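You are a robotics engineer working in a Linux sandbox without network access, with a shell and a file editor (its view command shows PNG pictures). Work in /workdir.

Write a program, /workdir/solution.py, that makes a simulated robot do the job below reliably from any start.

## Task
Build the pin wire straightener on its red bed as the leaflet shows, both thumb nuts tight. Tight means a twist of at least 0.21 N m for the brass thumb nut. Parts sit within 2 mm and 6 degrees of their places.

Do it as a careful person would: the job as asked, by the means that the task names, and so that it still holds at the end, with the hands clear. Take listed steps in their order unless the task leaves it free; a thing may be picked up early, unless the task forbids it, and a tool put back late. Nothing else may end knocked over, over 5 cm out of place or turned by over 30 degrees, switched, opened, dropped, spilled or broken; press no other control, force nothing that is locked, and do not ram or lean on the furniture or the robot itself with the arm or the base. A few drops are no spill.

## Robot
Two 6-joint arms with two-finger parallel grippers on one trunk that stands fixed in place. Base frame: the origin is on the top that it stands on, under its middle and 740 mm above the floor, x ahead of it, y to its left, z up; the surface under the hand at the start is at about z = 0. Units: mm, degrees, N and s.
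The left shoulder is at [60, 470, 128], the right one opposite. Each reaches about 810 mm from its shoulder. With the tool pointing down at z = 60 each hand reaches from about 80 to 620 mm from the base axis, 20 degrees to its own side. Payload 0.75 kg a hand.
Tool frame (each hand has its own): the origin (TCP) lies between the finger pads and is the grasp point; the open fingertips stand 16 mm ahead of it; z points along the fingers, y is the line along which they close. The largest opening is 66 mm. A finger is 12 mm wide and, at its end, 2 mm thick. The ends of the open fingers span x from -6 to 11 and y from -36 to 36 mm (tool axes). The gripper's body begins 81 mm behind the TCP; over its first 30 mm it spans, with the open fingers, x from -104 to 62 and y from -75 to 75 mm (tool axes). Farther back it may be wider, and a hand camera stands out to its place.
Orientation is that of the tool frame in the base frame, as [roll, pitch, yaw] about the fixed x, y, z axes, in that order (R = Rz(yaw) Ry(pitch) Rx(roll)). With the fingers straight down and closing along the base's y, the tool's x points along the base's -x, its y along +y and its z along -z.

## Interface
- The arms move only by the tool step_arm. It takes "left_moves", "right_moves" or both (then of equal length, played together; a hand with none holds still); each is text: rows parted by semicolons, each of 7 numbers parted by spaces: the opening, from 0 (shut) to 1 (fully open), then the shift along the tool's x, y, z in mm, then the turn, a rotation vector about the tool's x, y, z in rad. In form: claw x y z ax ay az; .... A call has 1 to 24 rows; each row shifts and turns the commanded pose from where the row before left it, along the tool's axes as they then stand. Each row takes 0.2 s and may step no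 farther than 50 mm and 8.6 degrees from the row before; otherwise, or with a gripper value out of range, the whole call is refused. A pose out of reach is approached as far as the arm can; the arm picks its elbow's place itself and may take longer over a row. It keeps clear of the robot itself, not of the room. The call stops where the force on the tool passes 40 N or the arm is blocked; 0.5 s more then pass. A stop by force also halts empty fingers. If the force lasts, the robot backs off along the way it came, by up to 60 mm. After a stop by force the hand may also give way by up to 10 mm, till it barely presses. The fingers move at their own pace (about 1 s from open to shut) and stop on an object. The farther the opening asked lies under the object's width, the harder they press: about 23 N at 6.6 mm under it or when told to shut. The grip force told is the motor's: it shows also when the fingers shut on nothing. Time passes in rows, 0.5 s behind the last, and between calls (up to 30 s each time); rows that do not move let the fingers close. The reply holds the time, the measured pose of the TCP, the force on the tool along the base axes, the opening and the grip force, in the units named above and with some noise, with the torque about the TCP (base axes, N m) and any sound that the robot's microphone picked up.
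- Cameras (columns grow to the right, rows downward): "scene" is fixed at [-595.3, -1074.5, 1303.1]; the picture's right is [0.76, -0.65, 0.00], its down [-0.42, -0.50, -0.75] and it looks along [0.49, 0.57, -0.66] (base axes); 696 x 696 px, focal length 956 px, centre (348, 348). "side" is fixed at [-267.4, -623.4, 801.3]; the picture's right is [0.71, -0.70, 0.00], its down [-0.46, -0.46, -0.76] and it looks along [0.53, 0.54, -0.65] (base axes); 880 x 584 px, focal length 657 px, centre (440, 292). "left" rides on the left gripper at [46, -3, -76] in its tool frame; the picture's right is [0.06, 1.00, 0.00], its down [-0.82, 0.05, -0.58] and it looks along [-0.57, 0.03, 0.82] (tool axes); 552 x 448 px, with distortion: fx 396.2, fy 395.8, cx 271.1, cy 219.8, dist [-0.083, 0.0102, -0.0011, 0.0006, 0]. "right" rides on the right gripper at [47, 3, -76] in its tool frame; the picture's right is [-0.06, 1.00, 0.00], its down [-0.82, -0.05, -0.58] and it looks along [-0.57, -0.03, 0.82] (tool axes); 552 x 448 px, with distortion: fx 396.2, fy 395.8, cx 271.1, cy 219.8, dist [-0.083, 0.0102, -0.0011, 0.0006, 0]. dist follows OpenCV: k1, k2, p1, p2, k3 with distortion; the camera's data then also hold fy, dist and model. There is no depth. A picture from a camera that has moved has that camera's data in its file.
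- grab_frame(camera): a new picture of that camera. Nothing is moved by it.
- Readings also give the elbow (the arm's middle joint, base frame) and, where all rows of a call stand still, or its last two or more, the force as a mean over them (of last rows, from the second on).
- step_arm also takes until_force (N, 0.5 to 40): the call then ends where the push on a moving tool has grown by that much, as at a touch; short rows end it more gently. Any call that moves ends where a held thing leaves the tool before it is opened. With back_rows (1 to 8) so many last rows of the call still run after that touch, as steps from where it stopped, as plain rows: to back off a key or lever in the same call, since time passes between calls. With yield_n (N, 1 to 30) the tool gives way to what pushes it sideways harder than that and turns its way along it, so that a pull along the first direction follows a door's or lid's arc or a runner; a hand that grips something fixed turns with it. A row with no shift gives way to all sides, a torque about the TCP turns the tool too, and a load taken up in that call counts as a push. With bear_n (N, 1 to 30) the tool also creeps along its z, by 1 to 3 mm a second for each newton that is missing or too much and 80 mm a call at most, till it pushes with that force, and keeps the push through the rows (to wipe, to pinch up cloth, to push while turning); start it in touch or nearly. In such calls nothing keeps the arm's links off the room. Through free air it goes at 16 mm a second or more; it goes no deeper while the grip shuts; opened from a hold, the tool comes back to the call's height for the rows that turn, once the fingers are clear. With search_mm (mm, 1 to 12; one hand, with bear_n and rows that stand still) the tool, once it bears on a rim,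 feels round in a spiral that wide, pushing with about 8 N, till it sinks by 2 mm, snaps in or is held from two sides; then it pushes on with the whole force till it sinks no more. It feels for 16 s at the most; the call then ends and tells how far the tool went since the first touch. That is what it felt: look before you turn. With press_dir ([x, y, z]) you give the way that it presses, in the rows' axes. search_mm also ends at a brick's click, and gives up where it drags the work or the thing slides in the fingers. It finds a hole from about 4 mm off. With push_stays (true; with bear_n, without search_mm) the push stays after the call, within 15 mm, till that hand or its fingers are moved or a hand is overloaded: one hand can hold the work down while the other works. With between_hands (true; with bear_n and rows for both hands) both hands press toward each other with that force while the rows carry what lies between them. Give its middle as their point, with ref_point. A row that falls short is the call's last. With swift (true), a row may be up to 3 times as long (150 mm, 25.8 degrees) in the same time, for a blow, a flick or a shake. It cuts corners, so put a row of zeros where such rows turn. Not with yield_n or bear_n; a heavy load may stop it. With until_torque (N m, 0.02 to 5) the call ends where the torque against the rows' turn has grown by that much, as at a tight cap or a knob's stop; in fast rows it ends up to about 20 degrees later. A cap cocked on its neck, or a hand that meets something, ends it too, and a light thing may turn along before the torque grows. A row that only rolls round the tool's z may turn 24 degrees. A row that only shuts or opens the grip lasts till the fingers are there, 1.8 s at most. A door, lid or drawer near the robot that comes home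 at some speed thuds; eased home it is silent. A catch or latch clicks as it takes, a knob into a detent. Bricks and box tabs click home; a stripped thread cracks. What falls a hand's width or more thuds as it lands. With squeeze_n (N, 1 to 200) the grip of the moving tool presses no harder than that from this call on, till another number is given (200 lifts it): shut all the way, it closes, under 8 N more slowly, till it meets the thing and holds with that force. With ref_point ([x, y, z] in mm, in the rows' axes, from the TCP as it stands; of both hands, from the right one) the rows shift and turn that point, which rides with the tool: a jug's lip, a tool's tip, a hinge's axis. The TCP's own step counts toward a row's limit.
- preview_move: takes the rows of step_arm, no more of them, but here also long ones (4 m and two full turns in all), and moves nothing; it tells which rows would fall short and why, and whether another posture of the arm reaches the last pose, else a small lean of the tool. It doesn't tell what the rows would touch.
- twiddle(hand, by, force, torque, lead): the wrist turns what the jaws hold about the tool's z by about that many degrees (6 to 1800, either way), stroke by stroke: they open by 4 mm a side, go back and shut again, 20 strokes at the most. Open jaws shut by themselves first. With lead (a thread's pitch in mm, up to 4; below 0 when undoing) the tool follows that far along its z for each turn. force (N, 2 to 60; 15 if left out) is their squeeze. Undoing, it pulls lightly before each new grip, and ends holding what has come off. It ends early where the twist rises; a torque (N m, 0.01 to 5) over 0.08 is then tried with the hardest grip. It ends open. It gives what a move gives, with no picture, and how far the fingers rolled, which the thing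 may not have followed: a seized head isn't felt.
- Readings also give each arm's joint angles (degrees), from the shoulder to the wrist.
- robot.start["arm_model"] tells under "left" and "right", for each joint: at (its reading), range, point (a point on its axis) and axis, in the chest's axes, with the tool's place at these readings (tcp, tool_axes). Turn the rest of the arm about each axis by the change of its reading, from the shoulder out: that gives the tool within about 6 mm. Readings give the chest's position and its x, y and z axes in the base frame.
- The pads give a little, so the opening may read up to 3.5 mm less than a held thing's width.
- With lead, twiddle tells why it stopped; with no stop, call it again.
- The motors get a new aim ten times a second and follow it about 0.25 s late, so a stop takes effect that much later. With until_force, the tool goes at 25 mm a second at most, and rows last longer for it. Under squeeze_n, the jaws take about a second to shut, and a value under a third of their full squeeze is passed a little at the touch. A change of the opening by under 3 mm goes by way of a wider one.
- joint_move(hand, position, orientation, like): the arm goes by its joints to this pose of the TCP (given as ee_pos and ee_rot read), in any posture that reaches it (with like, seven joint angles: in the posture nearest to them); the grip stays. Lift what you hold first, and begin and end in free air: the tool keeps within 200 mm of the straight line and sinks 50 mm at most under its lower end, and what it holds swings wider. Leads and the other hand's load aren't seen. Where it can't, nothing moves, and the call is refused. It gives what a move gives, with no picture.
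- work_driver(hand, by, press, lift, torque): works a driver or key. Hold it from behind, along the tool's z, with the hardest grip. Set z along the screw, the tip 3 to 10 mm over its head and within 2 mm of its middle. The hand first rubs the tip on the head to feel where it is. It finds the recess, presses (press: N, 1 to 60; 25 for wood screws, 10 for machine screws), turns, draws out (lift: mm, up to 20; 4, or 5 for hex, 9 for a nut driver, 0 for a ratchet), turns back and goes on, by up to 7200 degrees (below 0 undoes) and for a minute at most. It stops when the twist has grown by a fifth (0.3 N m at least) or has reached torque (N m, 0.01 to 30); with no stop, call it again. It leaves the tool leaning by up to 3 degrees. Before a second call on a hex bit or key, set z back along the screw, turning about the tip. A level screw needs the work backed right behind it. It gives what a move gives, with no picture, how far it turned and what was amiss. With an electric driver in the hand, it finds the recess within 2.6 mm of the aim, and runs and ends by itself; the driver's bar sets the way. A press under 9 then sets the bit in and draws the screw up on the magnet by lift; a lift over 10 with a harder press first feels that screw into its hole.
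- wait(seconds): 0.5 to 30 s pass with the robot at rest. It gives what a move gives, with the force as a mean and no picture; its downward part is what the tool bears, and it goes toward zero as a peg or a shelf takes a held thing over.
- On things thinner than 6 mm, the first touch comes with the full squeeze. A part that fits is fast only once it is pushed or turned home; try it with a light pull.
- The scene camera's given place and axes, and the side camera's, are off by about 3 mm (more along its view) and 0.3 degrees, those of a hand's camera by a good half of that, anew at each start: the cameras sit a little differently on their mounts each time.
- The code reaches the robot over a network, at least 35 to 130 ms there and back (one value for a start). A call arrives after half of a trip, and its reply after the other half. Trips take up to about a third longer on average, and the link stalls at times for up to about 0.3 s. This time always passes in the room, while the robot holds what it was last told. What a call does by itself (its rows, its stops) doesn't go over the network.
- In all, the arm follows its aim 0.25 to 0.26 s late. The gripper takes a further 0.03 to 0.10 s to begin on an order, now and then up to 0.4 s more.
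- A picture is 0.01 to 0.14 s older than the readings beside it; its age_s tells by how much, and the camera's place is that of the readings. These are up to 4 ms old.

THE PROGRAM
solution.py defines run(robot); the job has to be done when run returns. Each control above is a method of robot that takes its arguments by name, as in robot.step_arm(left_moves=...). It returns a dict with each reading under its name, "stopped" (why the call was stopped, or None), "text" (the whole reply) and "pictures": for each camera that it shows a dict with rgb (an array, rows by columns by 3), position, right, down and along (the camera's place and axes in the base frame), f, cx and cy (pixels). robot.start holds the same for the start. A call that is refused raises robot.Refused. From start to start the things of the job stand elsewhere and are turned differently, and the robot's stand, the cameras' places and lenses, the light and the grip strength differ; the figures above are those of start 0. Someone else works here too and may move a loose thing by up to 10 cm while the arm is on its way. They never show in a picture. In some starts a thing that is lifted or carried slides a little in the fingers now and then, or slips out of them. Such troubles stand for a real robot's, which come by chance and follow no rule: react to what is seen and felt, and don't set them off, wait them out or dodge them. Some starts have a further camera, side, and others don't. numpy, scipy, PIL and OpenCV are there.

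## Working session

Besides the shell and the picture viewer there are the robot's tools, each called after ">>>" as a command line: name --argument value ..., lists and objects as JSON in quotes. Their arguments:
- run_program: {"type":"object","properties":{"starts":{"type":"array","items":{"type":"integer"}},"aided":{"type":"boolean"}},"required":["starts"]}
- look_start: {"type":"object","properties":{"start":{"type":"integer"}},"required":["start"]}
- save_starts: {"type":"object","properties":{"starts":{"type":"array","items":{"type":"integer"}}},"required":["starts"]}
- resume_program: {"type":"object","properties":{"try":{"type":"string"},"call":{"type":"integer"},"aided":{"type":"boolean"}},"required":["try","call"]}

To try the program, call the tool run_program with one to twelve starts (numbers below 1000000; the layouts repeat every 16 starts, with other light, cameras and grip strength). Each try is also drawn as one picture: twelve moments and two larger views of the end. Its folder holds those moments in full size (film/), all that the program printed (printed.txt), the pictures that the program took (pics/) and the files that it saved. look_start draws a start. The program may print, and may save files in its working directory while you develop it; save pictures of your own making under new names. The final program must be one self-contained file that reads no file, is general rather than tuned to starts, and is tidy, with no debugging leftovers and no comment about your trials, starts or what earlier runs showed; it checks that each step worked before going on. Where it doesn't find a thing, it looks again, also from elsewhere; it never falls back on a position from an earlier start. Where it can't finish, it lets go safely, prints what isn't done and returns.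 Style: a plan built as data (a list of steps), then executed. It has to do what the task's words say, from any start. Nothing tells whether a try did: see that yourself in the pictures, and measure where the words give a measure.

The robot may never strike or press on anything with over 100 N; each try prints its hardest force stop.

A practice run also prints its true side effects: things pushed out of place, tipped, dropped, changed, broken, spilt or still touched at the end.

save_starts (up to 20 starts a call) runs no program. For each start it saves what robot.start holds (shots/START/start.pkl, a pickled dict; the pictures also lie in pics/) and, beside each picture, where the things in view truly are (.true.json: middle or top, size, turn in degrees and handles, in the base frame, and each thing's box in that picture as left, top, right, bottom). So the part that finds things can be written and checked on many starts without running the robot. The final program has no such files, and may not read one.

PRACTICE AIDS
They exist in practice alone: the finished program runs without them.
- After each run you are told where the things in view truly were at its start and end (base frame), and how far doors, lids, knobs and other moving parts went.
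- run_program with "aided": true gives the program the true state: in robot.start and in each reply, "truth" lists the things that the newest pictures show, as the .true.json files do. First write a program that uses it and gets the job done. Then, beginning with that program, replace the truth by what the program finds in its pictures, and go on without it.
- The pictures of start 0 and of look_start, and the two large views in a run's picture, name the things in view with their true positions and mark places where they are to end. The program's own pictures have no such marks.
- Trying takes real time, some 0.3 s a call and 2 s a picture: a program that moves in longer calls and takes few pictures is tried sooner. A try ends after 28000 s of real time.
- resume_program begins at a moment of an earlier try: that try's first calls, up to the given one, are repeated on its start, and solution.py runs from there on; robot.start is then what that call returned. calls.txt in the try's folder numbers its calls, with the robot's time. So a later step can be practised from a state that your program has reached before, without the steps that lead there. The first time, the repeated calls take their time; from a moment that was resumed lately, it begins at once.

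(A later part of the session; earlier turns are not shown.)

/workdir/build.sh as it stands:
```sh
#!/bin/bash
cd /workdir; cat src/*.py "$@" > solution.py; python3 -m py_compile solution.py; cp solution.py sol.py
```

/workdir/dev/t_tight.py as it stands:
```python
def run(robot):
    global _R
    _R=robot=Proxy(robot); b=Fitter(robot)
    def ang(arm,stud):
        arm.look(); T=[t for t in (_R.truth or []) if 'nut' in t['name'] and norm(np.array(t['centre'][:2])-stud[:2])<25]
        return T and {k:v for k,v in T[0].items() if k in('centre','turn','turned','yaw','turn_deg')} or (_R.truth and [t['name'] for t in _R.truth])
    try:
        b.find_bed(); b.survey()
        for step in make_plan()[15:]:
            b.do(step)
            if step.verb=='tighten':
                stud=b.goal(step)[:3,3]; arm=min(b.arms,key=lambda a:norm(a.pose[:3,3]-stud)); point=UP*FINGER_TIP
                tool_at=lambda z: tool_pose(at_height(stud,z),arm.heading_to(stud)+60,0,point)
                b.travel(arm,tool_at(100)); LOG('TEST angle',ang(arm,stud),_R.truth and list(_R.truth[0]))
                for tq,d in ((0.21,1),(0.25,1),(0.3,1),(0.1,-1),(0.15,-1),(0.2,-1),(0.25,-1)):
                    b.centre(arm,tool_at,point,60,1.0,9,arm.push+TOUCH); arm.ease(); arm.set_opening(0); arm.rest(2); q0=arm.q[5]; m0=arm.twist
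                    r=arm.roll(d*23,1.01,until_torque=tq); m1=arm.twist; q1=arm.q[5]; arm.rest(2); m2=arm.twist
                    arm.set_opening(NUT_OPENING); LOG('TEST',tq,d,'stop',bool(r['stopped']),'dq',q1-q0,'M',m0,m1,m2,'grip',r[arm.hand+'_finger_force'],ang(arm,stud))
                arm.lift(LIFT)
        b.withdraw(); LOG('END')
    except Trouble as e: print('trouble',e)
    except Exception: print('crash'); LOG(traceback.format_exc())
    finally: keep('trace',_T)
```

View /workdir/v/b.png

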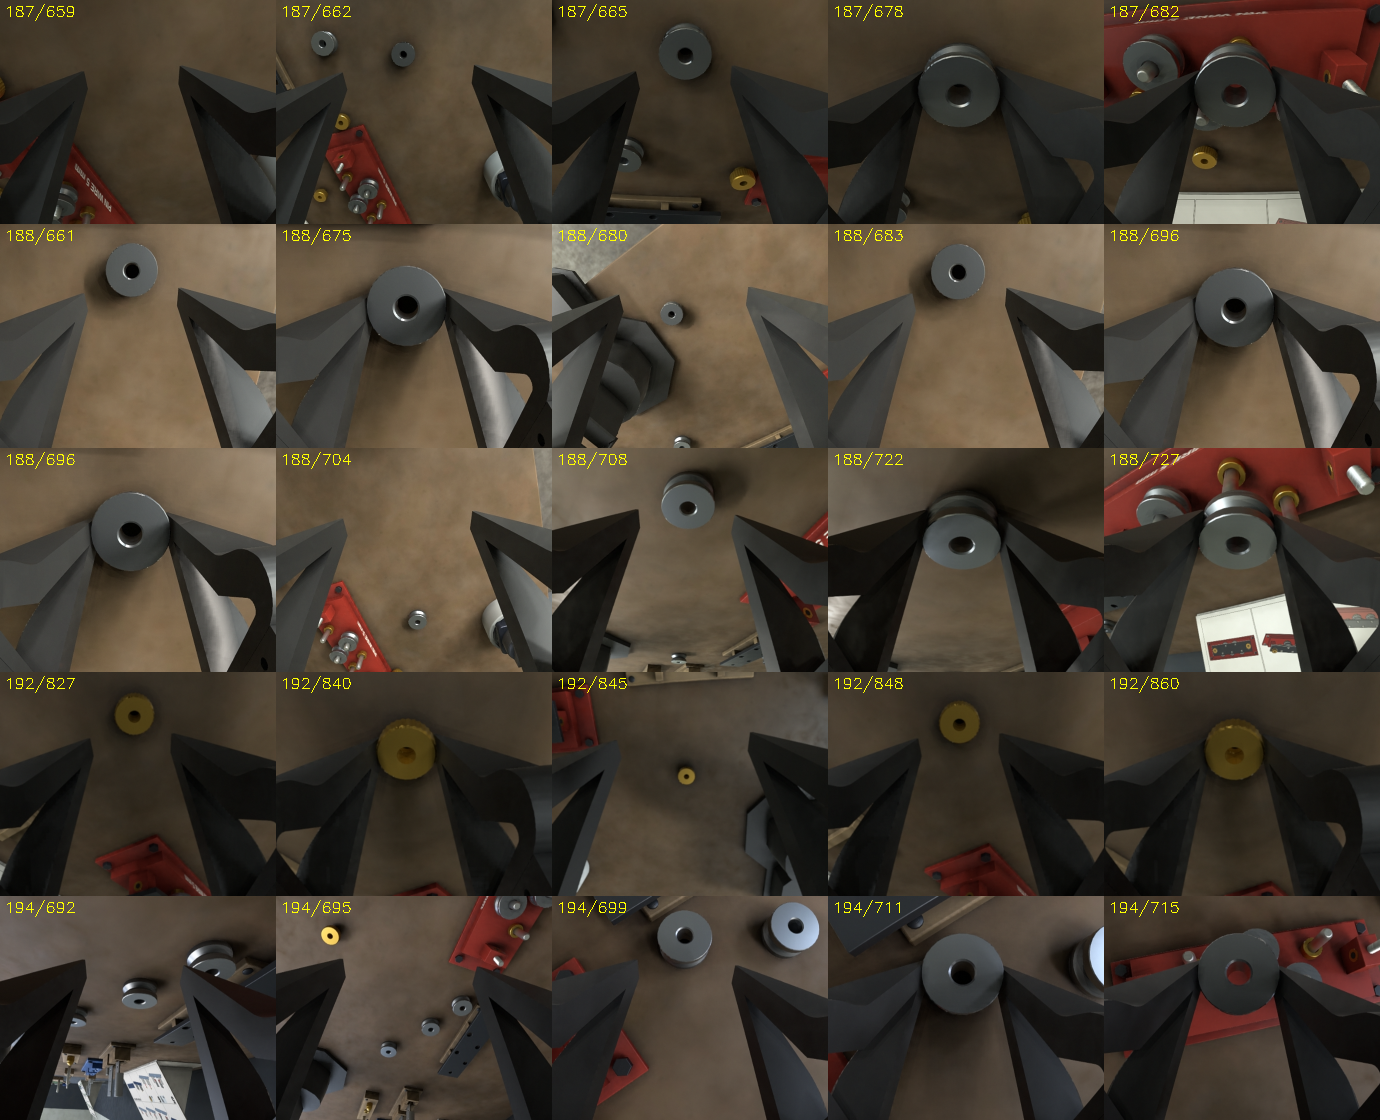

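View /workdir/v/c.png

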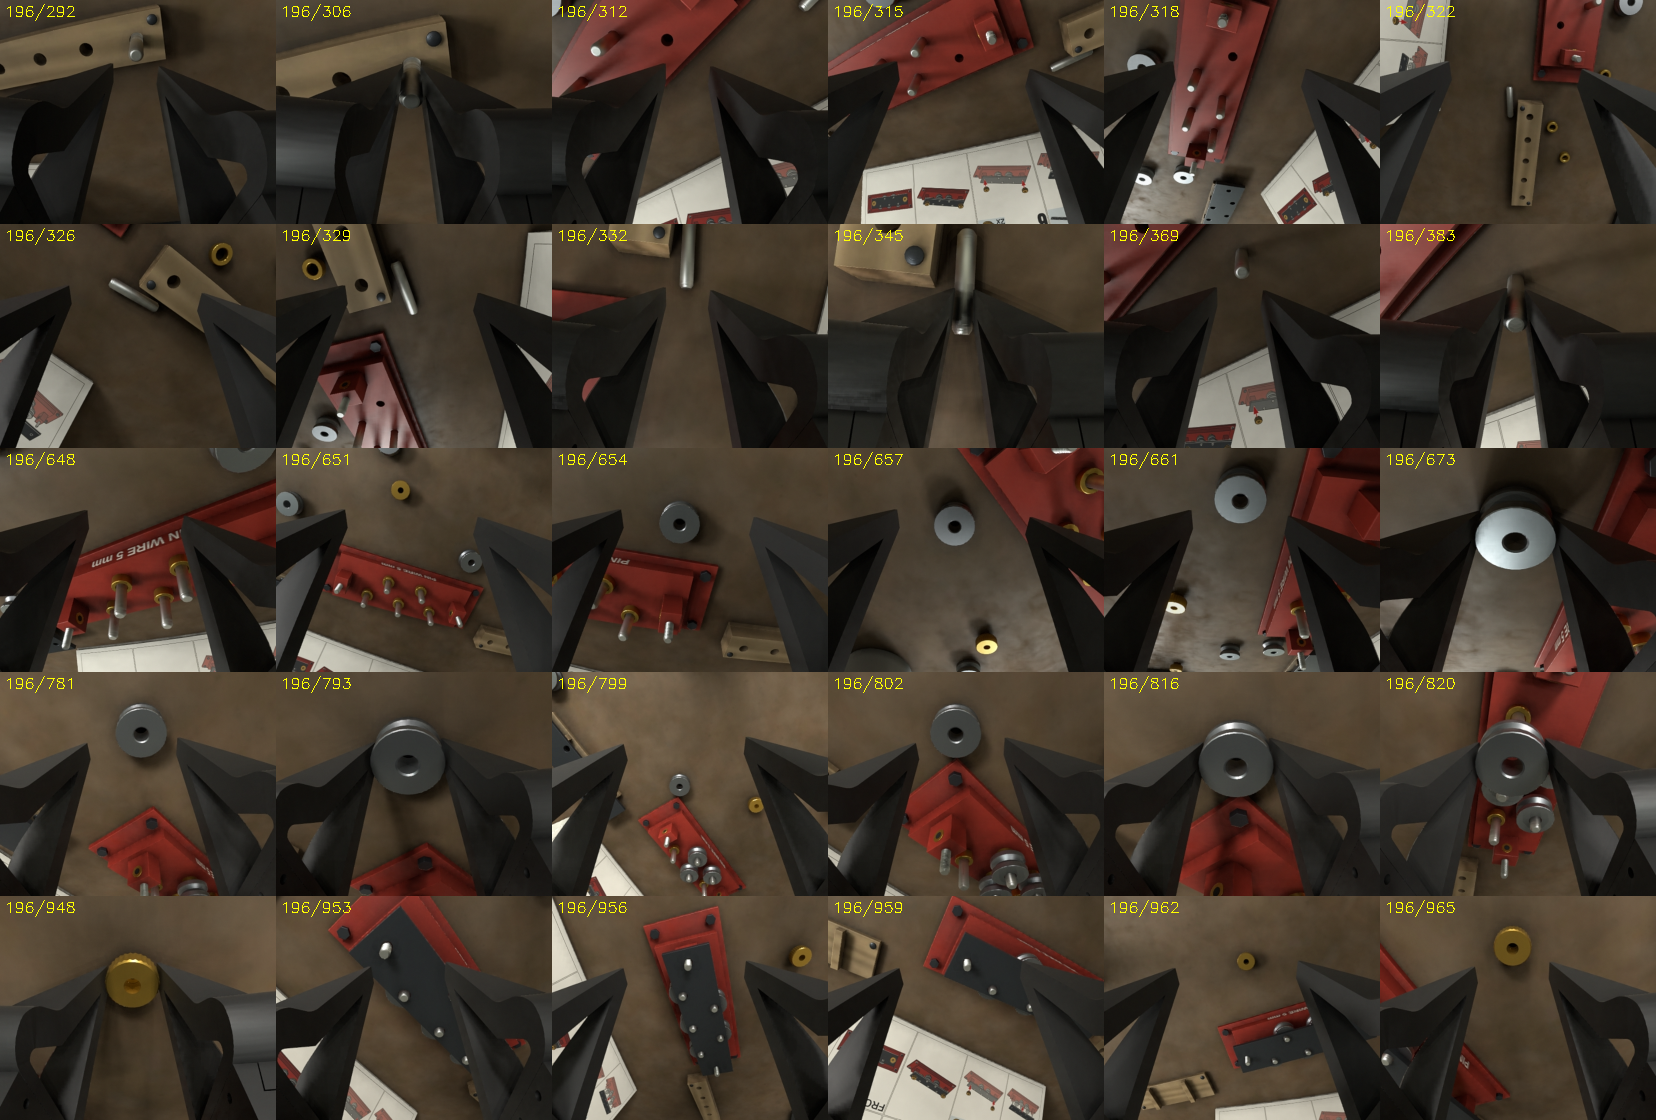

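View /workdir/v/d.png

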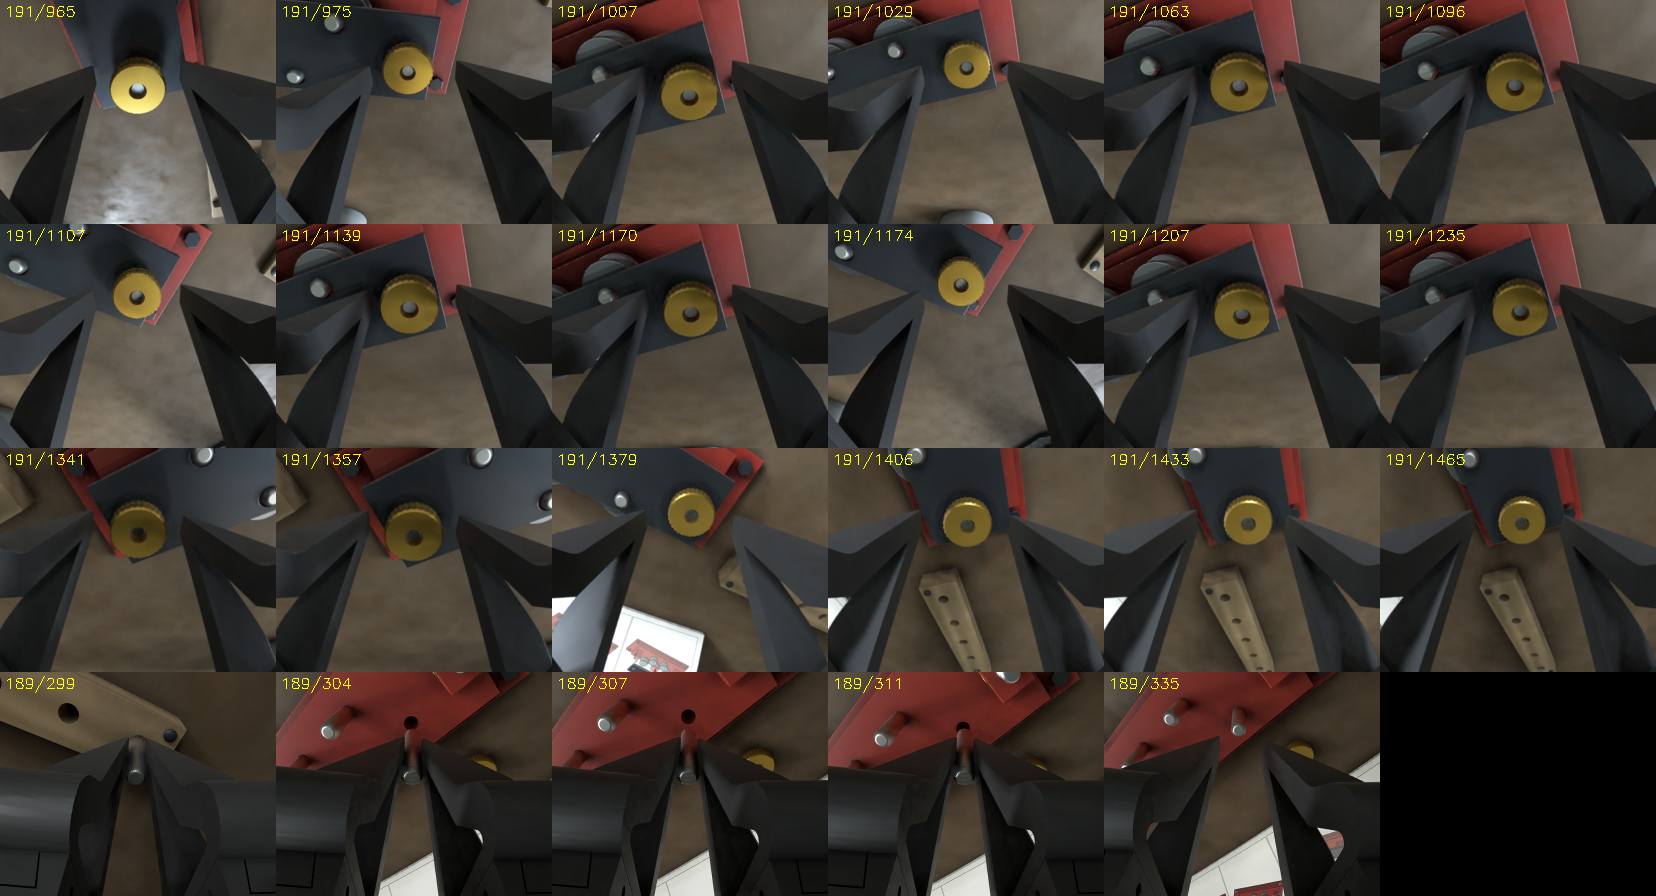

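```bash
cd /workdir
grep -n "def twist_home" -A12 src/*.py; grep -n "LOG" src/*.py | grep -iE "twist|stroke|nut"; grep -n "def twist" -B1 -A5 src/*.py | head -30; grep -n "def roll" -A16 src/*.py; grep -n "def ease" -A10 src/*.py; grep -n "def set_opening" -A12 src/*.py; grep -n "^NUT\b\|^NUT \|WRIST_SWING =\|NUT_OPENING" src/*.py | head -5; grep -h TEST runs/022*/out.txt | head -40; sed -i 's/b.withdraw()/b.park()/' dev/t_tight.py; ./build.sh dev/harness.py dev/t_tight.py
```

```text
src/60_build.py:482:    def twist_home(self, arm, stud):
src/60_build.py-483-        """Turn a seated nut on in small steps until the twist is high or the fingers slide; gives the twist reached."""
src/60_build.py-484-        twists, most = [0.0, 0.0], 0.0
src/60_build.py-485-        while len(twists) < 24 and most < TIGHT and arm.q[5] < JOINT_HIGH[5] - 3 and not self.has_strayed(arm, stud):
src/60_build.py-486-            arm.roll(2, 1.1)
src/60_build.py-487-            twists.append(arm.twist)
src/60_build.py-488-            most = max(most, np.mean(twists[-3:]))
src/60_build.py-489-        LOG("   tighten", arm.q[5], np.array(twists[2:]), arm.reply[arm.hand + "_finger_force"])
src/60_build.py-490-        return most
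src/60_build.py-491-
src/60_build.py-492-    def tighten(self, step):
src/60_build.py-493-        """Turn a nut down its stud by strokes of the wrist, looking at its height after each, until it is tight."""
src/60_build.py-494-        stud, point, underside = self.goal(step)[:3, 3], UP * FINGER_TIP, step.entry
src/60_build.py:474:        LOG("  nut", underside + along * ray[2], support, norm(miss - along * ray[:2]))
src/60_build.py:489:        LOG("   tighten", arm.q[5], np.array(twists[2:]), arm.reply[arm.hand + "_finger_force"])
src/60_build.py:519:            LOG("  stroke", start, arm.q[5], bool(stopped), arm.twist, arm.reply[arm.hand + "_contact_force"], arm.width)
src/60_build.py:525:                LOG("  STRAYED", twist)
src/20_arm.py-113-    @property
src/20_arm.py:114:    def twist(self):
src/20_arm.py-115-        """The torque that holds the tool back from turning clockwise, in N m."""
src/20_arm.py-116-        return self.reply[self.hand + "_ft_torque"][2]
src/20_arm.py-117-
src/20_arm.py-118-    @property
src/20_arm.py-119-    def blocked(self):
--
src/60_build.py-481-
src/60_build.py:482:    def twist_home(self, arm, stud):
src/60_build.py-483-        """Turn a seated nut on in small steps until the twist is high or the fingers slide; gives the twist reached."""
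src/60_build.py-484-        twists, most = [0.0, 0.0], 0.0
src/60_build.py-485-        while len(twists) < 24 and most < TIGHT and arm.q[5] < JOINT_HIGH[5] - 3 and not self.has_strayed(arm, stud):
src/60_build.py-486-            arm.roll(2, 1.1)
src/60_build.py-487-            twists.append(arm.twist)
src/20_arm.py:240:    def roll(self, degrees, pace, **options):
src/20_arm.py-241-        """Turn the last joint alone; clockwise from above is positive."""
src/20_arm.py-242-        shares = np.linspace(0, 1, 1 + int(np.ceil(abs(degrees) / pace + 1e-6)))[1:, None]
src/20_arm.py-243-        return self.send(self.q - self.lag + shares * [0, 0, 0, 0, 0, degrees], **options)
src/20_arm.py-244-
src/20_arm.py-245-
src/20_arm.py:218:    def ease(self, wanted=2.0):
src/20_arm.py-219-        """Raise the aim by as much as makes the tool push harder than wanted."""
src/20_arm.py-220-        if self.push > wanted + 2:
src/20_arm.py-221-            rise = (self.push - wanted) * norm((self.pose[:3, 3] - self.shoulder)[:2]) / STIFFNESS
src/20_arm.py-222-            self.send([self.joints_for(shift(UP * rise) @ self.pose) - self.lag])
src/20_arm.py-223-
src/20_arm.py-224-    def retreat(self, pose):
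src/20_arm.py-225-        """Move to a pose, and make sure that the tool has risen that far unless it is blocked."""
src/20_arm.py-226-        for _ in range(3):
src/20_arm.py-227-            self.move(pose, 10)
src/20_arm.py-228-            if self.blocked or self.pose[2, 3] > pose[2, 3] - 10:
src/20_arm.py:176:    def set_opening(self, opening, rows=1, **options):
src/20_arm.py-177-        self.opening = float(np.clip(opening, 0, FULL_OPENING))
src/20_arm.py-178-        return self.rest(rows, **options)
src/20_arm.py-179-
src/20_arm.py-180-    def _aim_for(self, goal, heading):
src/20_arm.py-181-        """The aim that brings the joints to `goal` when they arrive turning the way of `heading`."""
src/20_arm.py-182-        edge = np.where(heading > 0, LAG_FORWARD, LAG_BACK)
src/20_arm.py-183-        return goal - self.lag - (edge - self.lag) * np.clip(np.abs(heading) / 0.12, 0, 1)
src/20_arm.py-184-
src/20_arm.py-185-    def follow(self, path, pace=40.0, **options):
src/20_arm.py-186-        """Move along a dense path of joint angles that starts at the present ones, easing in and out."""
src/20_arm.py-187-        poses = self.frames(path)[2]
src/20_arm.py-188-        steps = inverse(poses[:-1]) @ poses[1:]
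src/10_core.py:63:NUT = Kind("thumb nut", 2, 28, 28, 17, grip=11, face=13.3, bore=4.2, brass=True)
src/60_build.py:40:WRIST_SWING, NUT_OPENING = 155.0, NUT.width + 16
src/60_build.py:501:        arm.opening = NUT_OPENING
src/60_build.py:511:                arm.set_opening(NUT_OPENING)
src/60_build.py:523:            arm.set_opening(NUT_OPENING)
[262 336] TEST angle ['roller axle', 'brass spacer', 'grooved roller', 'roller axle', 'brass spacer', 'grooved roller', 'roller axle', 'brass spacer', 'grooved roller', 'roller axle', 'brass spacer', 'grooved roller', 'roller axle', 'brass spacer', 'grooved roller', 'black bridge plate'] ['name', 'centre', 'size', 'yaw', 'tilt', 'foot_top_z']
[275 347] TEST 0.21 1 stop True dq 0.7 M -0.02 0.02 -0.03 grip 23.1 ['roller axle', 'brass spacer', 'grooved roller', 'roller axle', 'brass spacer', 'grooved roller', 'roller axle', 'brass spacer', 'grooved roller', 'roller axle', 'brass spacer', 'grooved roller', 'roller axle', 'brass spacer', 'grooved roller', 'black bridge plate']
[282 354] TEST 0.25 1 stop True dq 0.78 M -0.01 -0.05 -0.03 grip 23.4 ['roller axle', 'brass spacer', 'grooved roller', 'roller axle', 'brass spacer', 'grooved roller', 'roller axle', 'brass spacer', 'grooved roller', 'roller axle', 'brass spacer', 'grooved roller', 'roller axle', 'brass spacer', 'grooved roller', 'black bridge plate']
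[289 360] TEST 0.3 1 stop True dq 1.41 M -0.04 -0.02 -0.01 grip 23.0 ['roller axle', 'brass spacer', 'grooved roller', 'roller axle', 'brass spacer', 'grooved roller', 'roller axle', 'brass spacer', 'grooved roller', 'roller axle', 'brass spacer', 'grooved roller', 'roller axle', 'brass spacer', 'grooved roller', 'black bridge plate']
[296 366] TEST 0.1 -1 stop True dq -0.5 M 0.04 0.07 0.02 grip 23.1 ['roller axle', 'brass spacer', 'grooved roller', 'roller axle', 'brass spacer', 'grooved roller', 'roller axle', 'brass spacer', 'grooved roller', 'roller axle', 'brass spacer', 'grooved roller', 'roller axle', 'brass spacer', 'grooved roller', 'black bridge plate']
[303 373] TEST 0.15 -1 stop True dq -1.0 M -0.02 0.08 0.07 grip 22.8 ['roller axle', 'brass spacer', 'grooved roller', 'roller axle', 'brass spacer', 'grooved roller', 'roller axle', 'brass spacer', 'grooved roller', 'roller axle', 'brass spacer', 'grooved roller', 'roller axle', 'brass spacer', 'grooved roller', 'black bridge plate']
[310 379] TEST 0.2 -1 stop True dq -1.29 M 0.02 0.08 0.05 grip 22.7 ['roller axle', 'brass spacer', 'grooved roller', 'roller axle', 'brass spacer', 'grooved roller', 'roller axle', 'brass spacer', 'grooved roller', 'roller axle', 'brass spacer', 'grooved roller', 'roller axle', 'brass spacer', 'grooved roller', 'black bridge plate']
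[317 386] TEST 0.25 -1 stop True dq -1.7 M 0.02 -0.01 0.01 grip 22.9 ['roller axle', 'brass spacer', 'grooved roller', 'roller axle', 'brass spacer', 'grooved roller', 'roller axle', 'brass spacer', 'grooved roller', 'roller axle', 'brass spacer', 'grooved roller', 'roller axle', 'brass spacer', 'grooved roller', 'black bridge plate']
[460 566] TEST angle ['roller axle', 'brass spacer', 'grooved roller', 'roller axle', 'brass spacer', 'grooved roller', 'roller axle', 'brass spacer', 'grooved roller', 'roller axle', 'brass spacer', 'grooved roller', 'roller axle', 'brass spacer', 'grooved roller', 'black bridge plate'] ['name', 'centre', 'size', 'yaw', 'tilt', 'foot_top_z']
[472 580] TEST 0.21 1 stop True dq 5.12 M -0.02 0.01 0.01 grip 22.8 ['roller axle', 'brass spacer', 'grooved roller', 'roller axle', 'brass spacer', 'grooved roller', 'roller axle', 'brass spacer', 'grooved roller', 'roller axle', 'brass spacer', 'grooved roller', 'roller axle', 'brass spacer', 'grooved roller', 'black bridge plate']
[479 587] TEST 0.25 1 stop True dq 1.6 M 0.0 0.02 0.0 grip 22.9 ['roller axle', 'brass spacer', 'grooved roller', 'roller axle', 'brass spacer', 'grooved roller', 'roller axle', 'brass spacer', 'grooved roller', 'roller axle', 'brass spacer', 'grooved roller', 'roller axle', 'brass spacer', 'grooved roller', 'black bridge plate']
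[486 594] TEST 0.3 1 stop True dq 2.17 M 0.0 -0.06 -0.03 grip 23.0 ['roller axle', 'brass spacer', 'grooved roller', 'roller axle', 'brass spacer', 'grooved roller', 'roller axle', 'brass spacer', 'grooved roller', 'roller axle', 'brass spacer', 'grooved roller', 'roller axle', 'brass spacer', 'grooved roller', 'black bridge plate']
[493 602] TEST 0.1 -1 stop True dq -0.82 M 0.04 -0.02 0.08 grip 23.3 ['roller axle', 'brass spacer', 'grooved roller', 'roller axle', 'brass spacer', 'grooved roller', 'roller axle', 'brass spacer', 'grooved roller', 'roller axle', 'brass spacer', 'grooved roller', 'roller axle', 'brass spacer', 'grooved roller', 'black bridge plate']
[500 608] TEST 0.15 -1 stop True dq -1.32 M -0.01 0.07 0.07 grip 22.8 ['roller axle', 'brass spacer', 'grooved roller', 'roller axle', 'brass spacer', 'grooved roller', 'roller axle', 'brass spacer', 'grooved roller', 'roller axle', 'brass spacer', 'grooved roller', 'roller axle', 'brass spacer', 'grooved roller', 'black bridge plate']
[507 616] TEST 0.2 -1 stop True dq -3.17 M 0.01 0.0 0.01 grip 23.0 ['roller axle', 'brass spacer', 'grooved roller', 'roller axle', 'brass spacer', 'grooved roller', 'roller axle', 'brass spacer', 'grooved roller', 'roller axle', 'brass spacer', 'grooved roller', 'roller axle', 'brass spacer', 'grooved roller', 'black bridge plate']
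[516 625] TEST 0.25 -1 stop True dq -2.65 M 0.01 0.05 0.0 grip 22.9 ['roller axle', 'brass spacer', 'grooved roller', 'roller axle', 'brass spacer', 'grooved roller', 'roller axle', 'brass spacer', 'grooved roller', 'roller axle', 'brass spacer', 'grooved roller', 'roller axle', 'brass spacer', 'grooved roller', 'black bridge plate']
[257 333] TEST angle ['roller axle', 'brass spacer', 'grooved roller', 'roller axle', 'brass spacer', 'grooved roller', 'roller axle', 'brass spacer', 'grooved roller', 'roller axle', 'brass spacer', 'grooved roller', 'roller axle', 'brass spacer', 'grooved roller', 'black bridge plate'] ['name', 'centre', 'size', 'yaw', 'tilt', 'foot_top_z']
[269 343] TEST 0.21 1 stop True dq 0.83 M 0.0 -0.05 -0.02 grip 32.7 ['roller axle', 'brass spacer', 'grooved roller', 'roller axle', 'brass spacer', 'grooved roller', 'roller axle', 'brass spacer', 'grooved roller', 'roller axle', 'brass spacer', 'grooved roller', 'roller axle', 'brass spacer', 'grooved roller', 'black bridge plate']
[276 349] TEST 0.25 1 stop True dq 0.51 M 0.03 -0.07 -0.03 grip 33.5 ['roller axle', 'brass spacer', 'grooved roller', 'roller axle', 'brass spacer', 'grooved roller', 'roller axle', 'brass spacer', 'grooved roller', 'roller axle', 'brass spacer', 'grooved roller', 'roller axle', 'brass spacer', 'grooved roller', 'black bridge plate']
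[284 356] TEST 0.3 1 stop True dq 0.65 M -0.03 -0.06 -0.07 grip 33.3 ['roller axle', 'brass spacer', 'grooved roller', 'roller axle', 'brass spacer', 'grooved roller', 'roller axle', 'brass spacer', 'grooved roller', 'roller axle', 'brass spacer', 'grooved roller', 'roller axle', 'brass spacer', 'grooved roller', 'black bridge plate']
[294 365] TEST 0.1 -1 stop True dq -1.25 M 0.0 0.15 0.17 grip 32.2 ['roller axle', 'brass spacer', 'grooved roller', 'roller axle', 'brass spacer', 'grooved roller', 'roller axle', 'brass spacer', 'grooved roller', 'roller axle', 'brass spacer', 'grooved roller', 'roller axle', 'brass spacer', 'grooved roller', 'black bridge plate']
[301 373] TEST 0.15 -1 stop True dq -7.17 M 0.03 0.06 0.17 grip 32.9 ['roller axle', 'brass spacer', 'grooved roller', 'roller axle', 'brass spacer', 'grooved roller', 'roller axle', 'brass spacer', 'grooved roller', 'roller axle', 'brass spacer', 'grooved roller', 'roller axle', 'brass spacer', 'grooved roller', 'black bridge plate']
[310 385] TEST 0.2 -1 stop True dq -9.3 M 0.04 0.04 0.07 grip 32.8 ['roller axle', 'brass spacer', 'grooved roller', 'roller axle', 'brass spacer', 'grooved roller', 'roller axle', 'brass spacer', 'grooved roller', 'roller axle', 'brass spacer', 'grooved roller', 'roller axle', 'brass spacer', 'grooved roller', 'black bridge plate']
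[320 397] TEST 0.25 -1 stop True dq -11.37 M 0.03 0.01 0.04 grip 32.8 ['roller axle', 'brass spacer', 'grooved roller', 'roller axle', 'brass spacer', 'grooved roller', 'roller axle', 'brass spacer', 'grooved roller', 'roller axle', 'brass spacer', 'grooved roller', 'roller axle', 'brass spacer', 'grooved roller', 'black bridge plate']
[517 654] TEST angle ['roller axle', 'brass spacer', 'grooved roller', 'roller axle', 'brass spacer', 'grooved roller', 'roller axle', 'brass spacer', 'grooved roller', 'roller axle', 'brass spacer', 'grooved roller', 'roller axle', 'brass spacer', 'grooved roller', 'black bridge plate'] ['name', 'centre', 'size', 'yaw', 'tilt', 'foot_top_z']
[529 664] TEST 0.21 1 stop True dq 0.31 M 0.0 0.01 0.0 grip 33.1 ['roller axle', 'brass spacer', 'grooved roller', 'roller axle', 'brass spacer', 'grooved roller', 'roller axle', 'brass spacer', 'grooved roller', 'roller axle', 'brass spacer', 'grooved roller', 'roller axle', 'brass spacer', 'grooved roller', 'black bridge plate']
[536 670] TEST 0.25 1 stop True dq 0.7 M -0.04 -0.04 -0.04 grip 33.2 ['roller axle', 'brass spacer', 'grooved roller', 'roller axle', 'brass spacer', 'grooved roller', 'roller axle', 'brass spacer', 'grooved roller', 'roller axle', 'brass spacer', 'grooved roller', 'roller axle', 'brass spacer', 'grooved roller', 'black bridge plate']
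[543 676] TEST 0.3 1 stop True dq 0.77 M 0.04 -0.02 -0.04 grip 33.0 ['roller axle', 'brass spacer', 'grooved roller', 'roller axle', 'brass spacer', 'grooved roller', 'roller axle', 'brass spacer', 'grooved roller', 'roller axle', 'brass spacer', 'grooved roller', 'roller axle', 'brass spacer', 'grooved roller', 'black bridge plate']
[550 682] TEST 0.1 -1 stop True dq -0.59 M 0.02 0.06 0.08 grip 33.0 ['roller axle', 'brass spacer', 'grooved roller', 'roller axle', 'brass spacer', 'grooved roller', 'roller axle', 'brass spacer', 'grooved roller', 'roller axle', 'brass spacer', 'grooved roller', 'roller axle', 'brass spacer', 'grooved roller', 'black bridge plate']
[557 688] TEST 0.15 -1 stop True dq -0.99 M 0.02 0.11 0.13 grip 32.6 ['roller axle', 'brass spacer', 'grooved roller', 'roller axle', 'brass spacer', 'grooved roller', 'roller axle', 'brass spacer', 'grooved roller', 'roller axle', 'brass spacer', 'grooved roller', 'roller axle', 'brass spacer', 'grooved roller', 'black bridge plate']
[564 698] TEST 0.2 -1 stop True dq -10.5 M -0.02 -0.02 -0.02 grip 33.1 ['roller axle', 'brass spacer', 'grooved roller', 'roller axle', 'brass spacer', 'grooved roller', 'roller axle', 'brass spacer', 'grooved roller', 'roller axle', 'brass spacer', 'grooved roller', 'roller axle', 'brass spacer', 'grooved roller', 'black bridge plate']
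[571 705] TEST 0.25 -1 stop True dq -1.59 M -0.02 -0.01 0.01 grip 33.0 ['roller axle', 'brass spacer', 'grooved roller', 'roller axle', 'brass spacer', 'grooved roller', 'roller axle', 'brass spacer', 'grooved roller', 'roller axle', 'brass spacer', 'grooved roller', 'roller axle', 'brass spacer', 'grooved roller', 'black bridge plate']
[276 378] TEST angle ['roller axle', 'brass spacer', 'grooved roller', 'roller axle', 'brass spacer', 'grooved roller', 'roller axle', 'brass spacer', 'grooved roller', 'roller axle', 'brass spacer', 'grooved roller', 'roller axle', 'brass spacer', 'grooved roller', 'black bridge plate'] ['name', 'centre', 'size', 'yaw', 'tilt', 'foot_top_z']
[288 388] TEST 0.21 1 stop True dq 0.77 M 0.04 -0.07 -0.01 grip 22.1 ['roller axle', 'brass spacer', 'grooved roller', 'roller axle', 'brass spacer', 'grooved roller', 'roller axle', 'brass spacer', 'grooved roller', 'roller axle', 'brass spacer', 'grooved roller', 'roller axle', 'brass spacer', 'grooved roller', 'black bridge plate']
[295 395] TEST 0.25 1 stop True dq 0.88 M 0.03 -0.02 -0.07 grip 21.7 ['roller axle', 'brass spacer', 'grooved roller', 'roller axle', 'brass spacer', 'grooved roller', 'roller axle', 'brass spacer', 'grooved roller', 'roller axle', 'brass spacer', 'grooved roller', 'roller axle', 'brass spacer', 'grooved roller', 'black bridge plate']
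[303 408] TEST 0.3 1 stop False dq 21.65 M 0.0 0.19 0.17 grip 22.1 ['roller axle', 'brass spacer', 'grooved roller', 'roller axle', 'brass spacer', 'grooved roller', 'roller axle', 'brass spacer', 'grooved roller', 'roller axle', 'brass spacer', 'grooved roller', 'roller axle', 'brass spacer', 'grooved roller', 'black bridge plate']
[312 415] TEST 0.1 -1 stop True dq -0.58 M 0.02 0.15 0.08 grip 21.9 ['roller axle', 'brass spacer', 'grooved roller', 'roller axle', 'brass spacer', 'grooved roller', 'roller axle', 'brass spacer', 'grooved roller', 'roller axle', 'brass spacer', 'grooved roller', 'roller axle', 'brass spacer', 'grooved roller', 'black bridge plate']
[324 426] TEST 0.15 -1 stop True dq -1.61 M 0.0 0.05 0.06 grip 21.8 ['roller axle', 'brass spacer', 'grooved roller', 'roller axle', 'brass spacer', 'grooved roller', 'roller axle', 'brass spacer', 'grooved roller', 'roller axle', 'brass spacer', 'grooved roller', 'roller axle', 'brass spacer', 'grooved roller', 'black bridge plate']
[331 432] TEST 0.2 -1 stop True dq -1.86 M 0.01 -0.01 0.0 grip 21.7 ['roller axle', 'brass spacer', 'grooved roller', 'roller axle', 'brass spacer', 'grooved roller', 'roller axle', 'brass spacer', 'grooved roller', 'roller axle', 'brass spacer', 'grooved roller', 'roller axle', 'brass spacer', 'grooved roller', 'black bridge plate']
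[338 440] TEST 0.25 -1 stop True dq -2.28 M -0.02 0.0 -0.02 grip 22.2 ['roller axle', 'brass spacer', 'grooved roller', 'roller axle', 'brass spacer', 'grooved roller', 'roller axle', 'brass spacer', 'grooved roller', 'roller axle', 'brass spacer', 'grooved roller', 'roller axle', 'brass spacer', 'grooved roller', 'black bridge plate']
```

>>> run_program --starts '[191,187]' --aided true

```text
start 191: the program ran to its end; ended at 822 s after 676 calls; force stops 0; side effects: none; picture: runs/047_start191/film.png
truly, at the start (base frame, mm): roller axle middle [380.0, 374.0, 34.0], turned -90.0 degrees; brass spacer middle [225.0, 58.0, 5.0], turned -146.0 degrees; grooved roller middle [121.0, 1.0, 9.0], turned 15.0 degrees; roller axle middle [380.0, 332.0, 34.0], turned -90.0 degrees; brass spacer middle [238.0, 430.0, 5.0], turned -53.0 degrees; grooved roller middle [257.0, -293.0, 9.0], turned 80.0 degrees; roller axle middle [380.0, 290.0, 34.0], turned -90.0 degrees; brass spacer middle [392.0, 157.0, 5.0], turned 172.0 degrees; grooved roller middle [443.0, -37.0, 9.0], turned 32.0 degrees; roller axle middle [380.0, 248.0, 34.0], turned -90.0 degrees; brass spacer middle [423.0, 206.0, 5.0], turned -65.0 degrees; grooved roller middle [224.0, -12.0, 9.0], turned -50.0 degrees; roller axle middle [380.0, 206.0, 34.0], turned -90.0 degrees; brass spacer middle [274.0, 250.0, 5.0], turned -173.0 degrees; grooved roller middle [534.0, -251.0, 9.0], turned 117.0 degrees; black bridge plate middle [400.0, -280.0, 21.0], turned -90.0 degrees
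truly, at the end (base frame, mm): roller axle middle [380.0, 374.0, 34.0], turned -90.0 degrees; brass spacer middle [225.0, 58.0, 5.0], turned -146.0 degrees; grooved roller middle [121.0, 1.0, 9.0], turned 15.0 degrees; roller axle middle [380.0, 332.0, 34.0], turned -90.0 degrees; brass spacer middle [238.0, 430.0, 5.0], turned -53.0 degrees; grooved roller middle [257.0, -293.0, 9.0], turned 80.0 degrees; roller axle middle [380.0, 290.0, 34.0], turned -90.0 degrees; brass spacer middle [392.0, 157.0, 5.0], turned 172.0 degrees; grooved roller middle [443.0, -37.0, 9.0], turned 32.0 degrees; roller axle middle [380.0, 248.0, 34.0], turned -90.0 degrees; brass spacer middle [423.0, 206.0, 5.0], turned -65.0 degrees; grooved roller middle [224.0, -12.0, 9.0], turned -50.0 degrees; roller axle middle [380.0, 206.0, 34.0], turned -90.0 degrees; brass spacer middle [274.0, 250.0, 5.0], turned -173.0 degrees; grooved roller middle [534.0, -251.0, 9.0], turned 117.0 degrees; black bridge plate middle [329.0, 10.0, 51.0], turned -90.0 degrees

start 187: the program ran to its end; ended at 700 s after 599 calls; force stops 0; side effects: none; picture: runs/047_start187/film.png
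truly, at the start (base frame, mm): roller axle middle [330.0, 324.0, 34.0], turned -90.0 degrees; brass spacer middle [150.0, -16.0, 5.0], turned -18.0 degrees; grooved roller middle [407.0, -150.0, 9.0], turned -87.0 degrees; roller axle middle [330.0, 282.0, 34.0], turned -90.0 degrees; brass spacer middle [351.0, 70.0, 5.0], turned -53.0 degrees; grooved roller middle [465.0, -300.0, 9.0], turned -132.0 degrees; roller axle middle [330.0, 240.0, 34.0], turned -90.0 degrees; brass spacer middle [248.0, 232.0, 5.0], turned 55.0 degrees; grooved roller middle [232.0, -328.0, 9.0], turned 58.0 degrees; roller axle middle [330.0, 198.0, 34.0], turned -90.0 degrees; brass spacer middle [199.0, 155.0, 5.0], turned -120.0 degrees; grooved roller middle [155.0, 67.0, 9.0], turned 63.0 degrees; roller axle middle [330.0, 156.0, 34.0], turned -90.0 degrees; brass spacer middle [290.0, 110.0, 5.0], turned -48.0 degrees; grooved roller middle [136.0, -187.0, 9.0], turned 34.0 degrees; black bridge plate middle [350.0, -330.0, 21.0], turned -90.0 degrees
truly, at the end (base frame, mm): roller axle middle [330.0, 324.0, 34.0], turned -90.0 degrees; brass spacer middle [150.0, -16.0, 5.0], turned -18.0 degrees; grooved roller middle [407.0, -150.0, 9.0], turned -87.0 degrees; roller axle middle [330.0, 282.0, 34.0], turned -90.0 degrees; brass spacer middle [351.0, 70.0, 5.0], turned -53.0 degrees; grooved roller middle [465.0, -300.0, 9.0], turned -132.0 degrees; roller axle middle [330.0, 240.0, 34.0], turned -90.0 degrees; brass spacer middle [248.0, 232.0, 5.0], turned 55.0 degrees; grooved roller middle [232.0, -328.0, 9.0], turned 58.0 degrees; roller axle middle [330.0, 198.0, 34.0], turned -90.0 degrees; brass spacer middle [199.0, 155.0, 5.0], turned -120.0 degrees; grooved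 roller middle [155.0, 67.0, 9.0], turned 63.0 degrees; roller axle middle [330.0, 156.0, 34.0], turned -90.0 degrees; brass spacer middle [290.0, 110.0, 5.0], turned -48.0 degrees; grooved roller middle [136.0, -187.0, 9.0], turned 34.0 degrees; black bridge plate middle [280.0, -41.0, 51.0], turned -90.0 degrees
```

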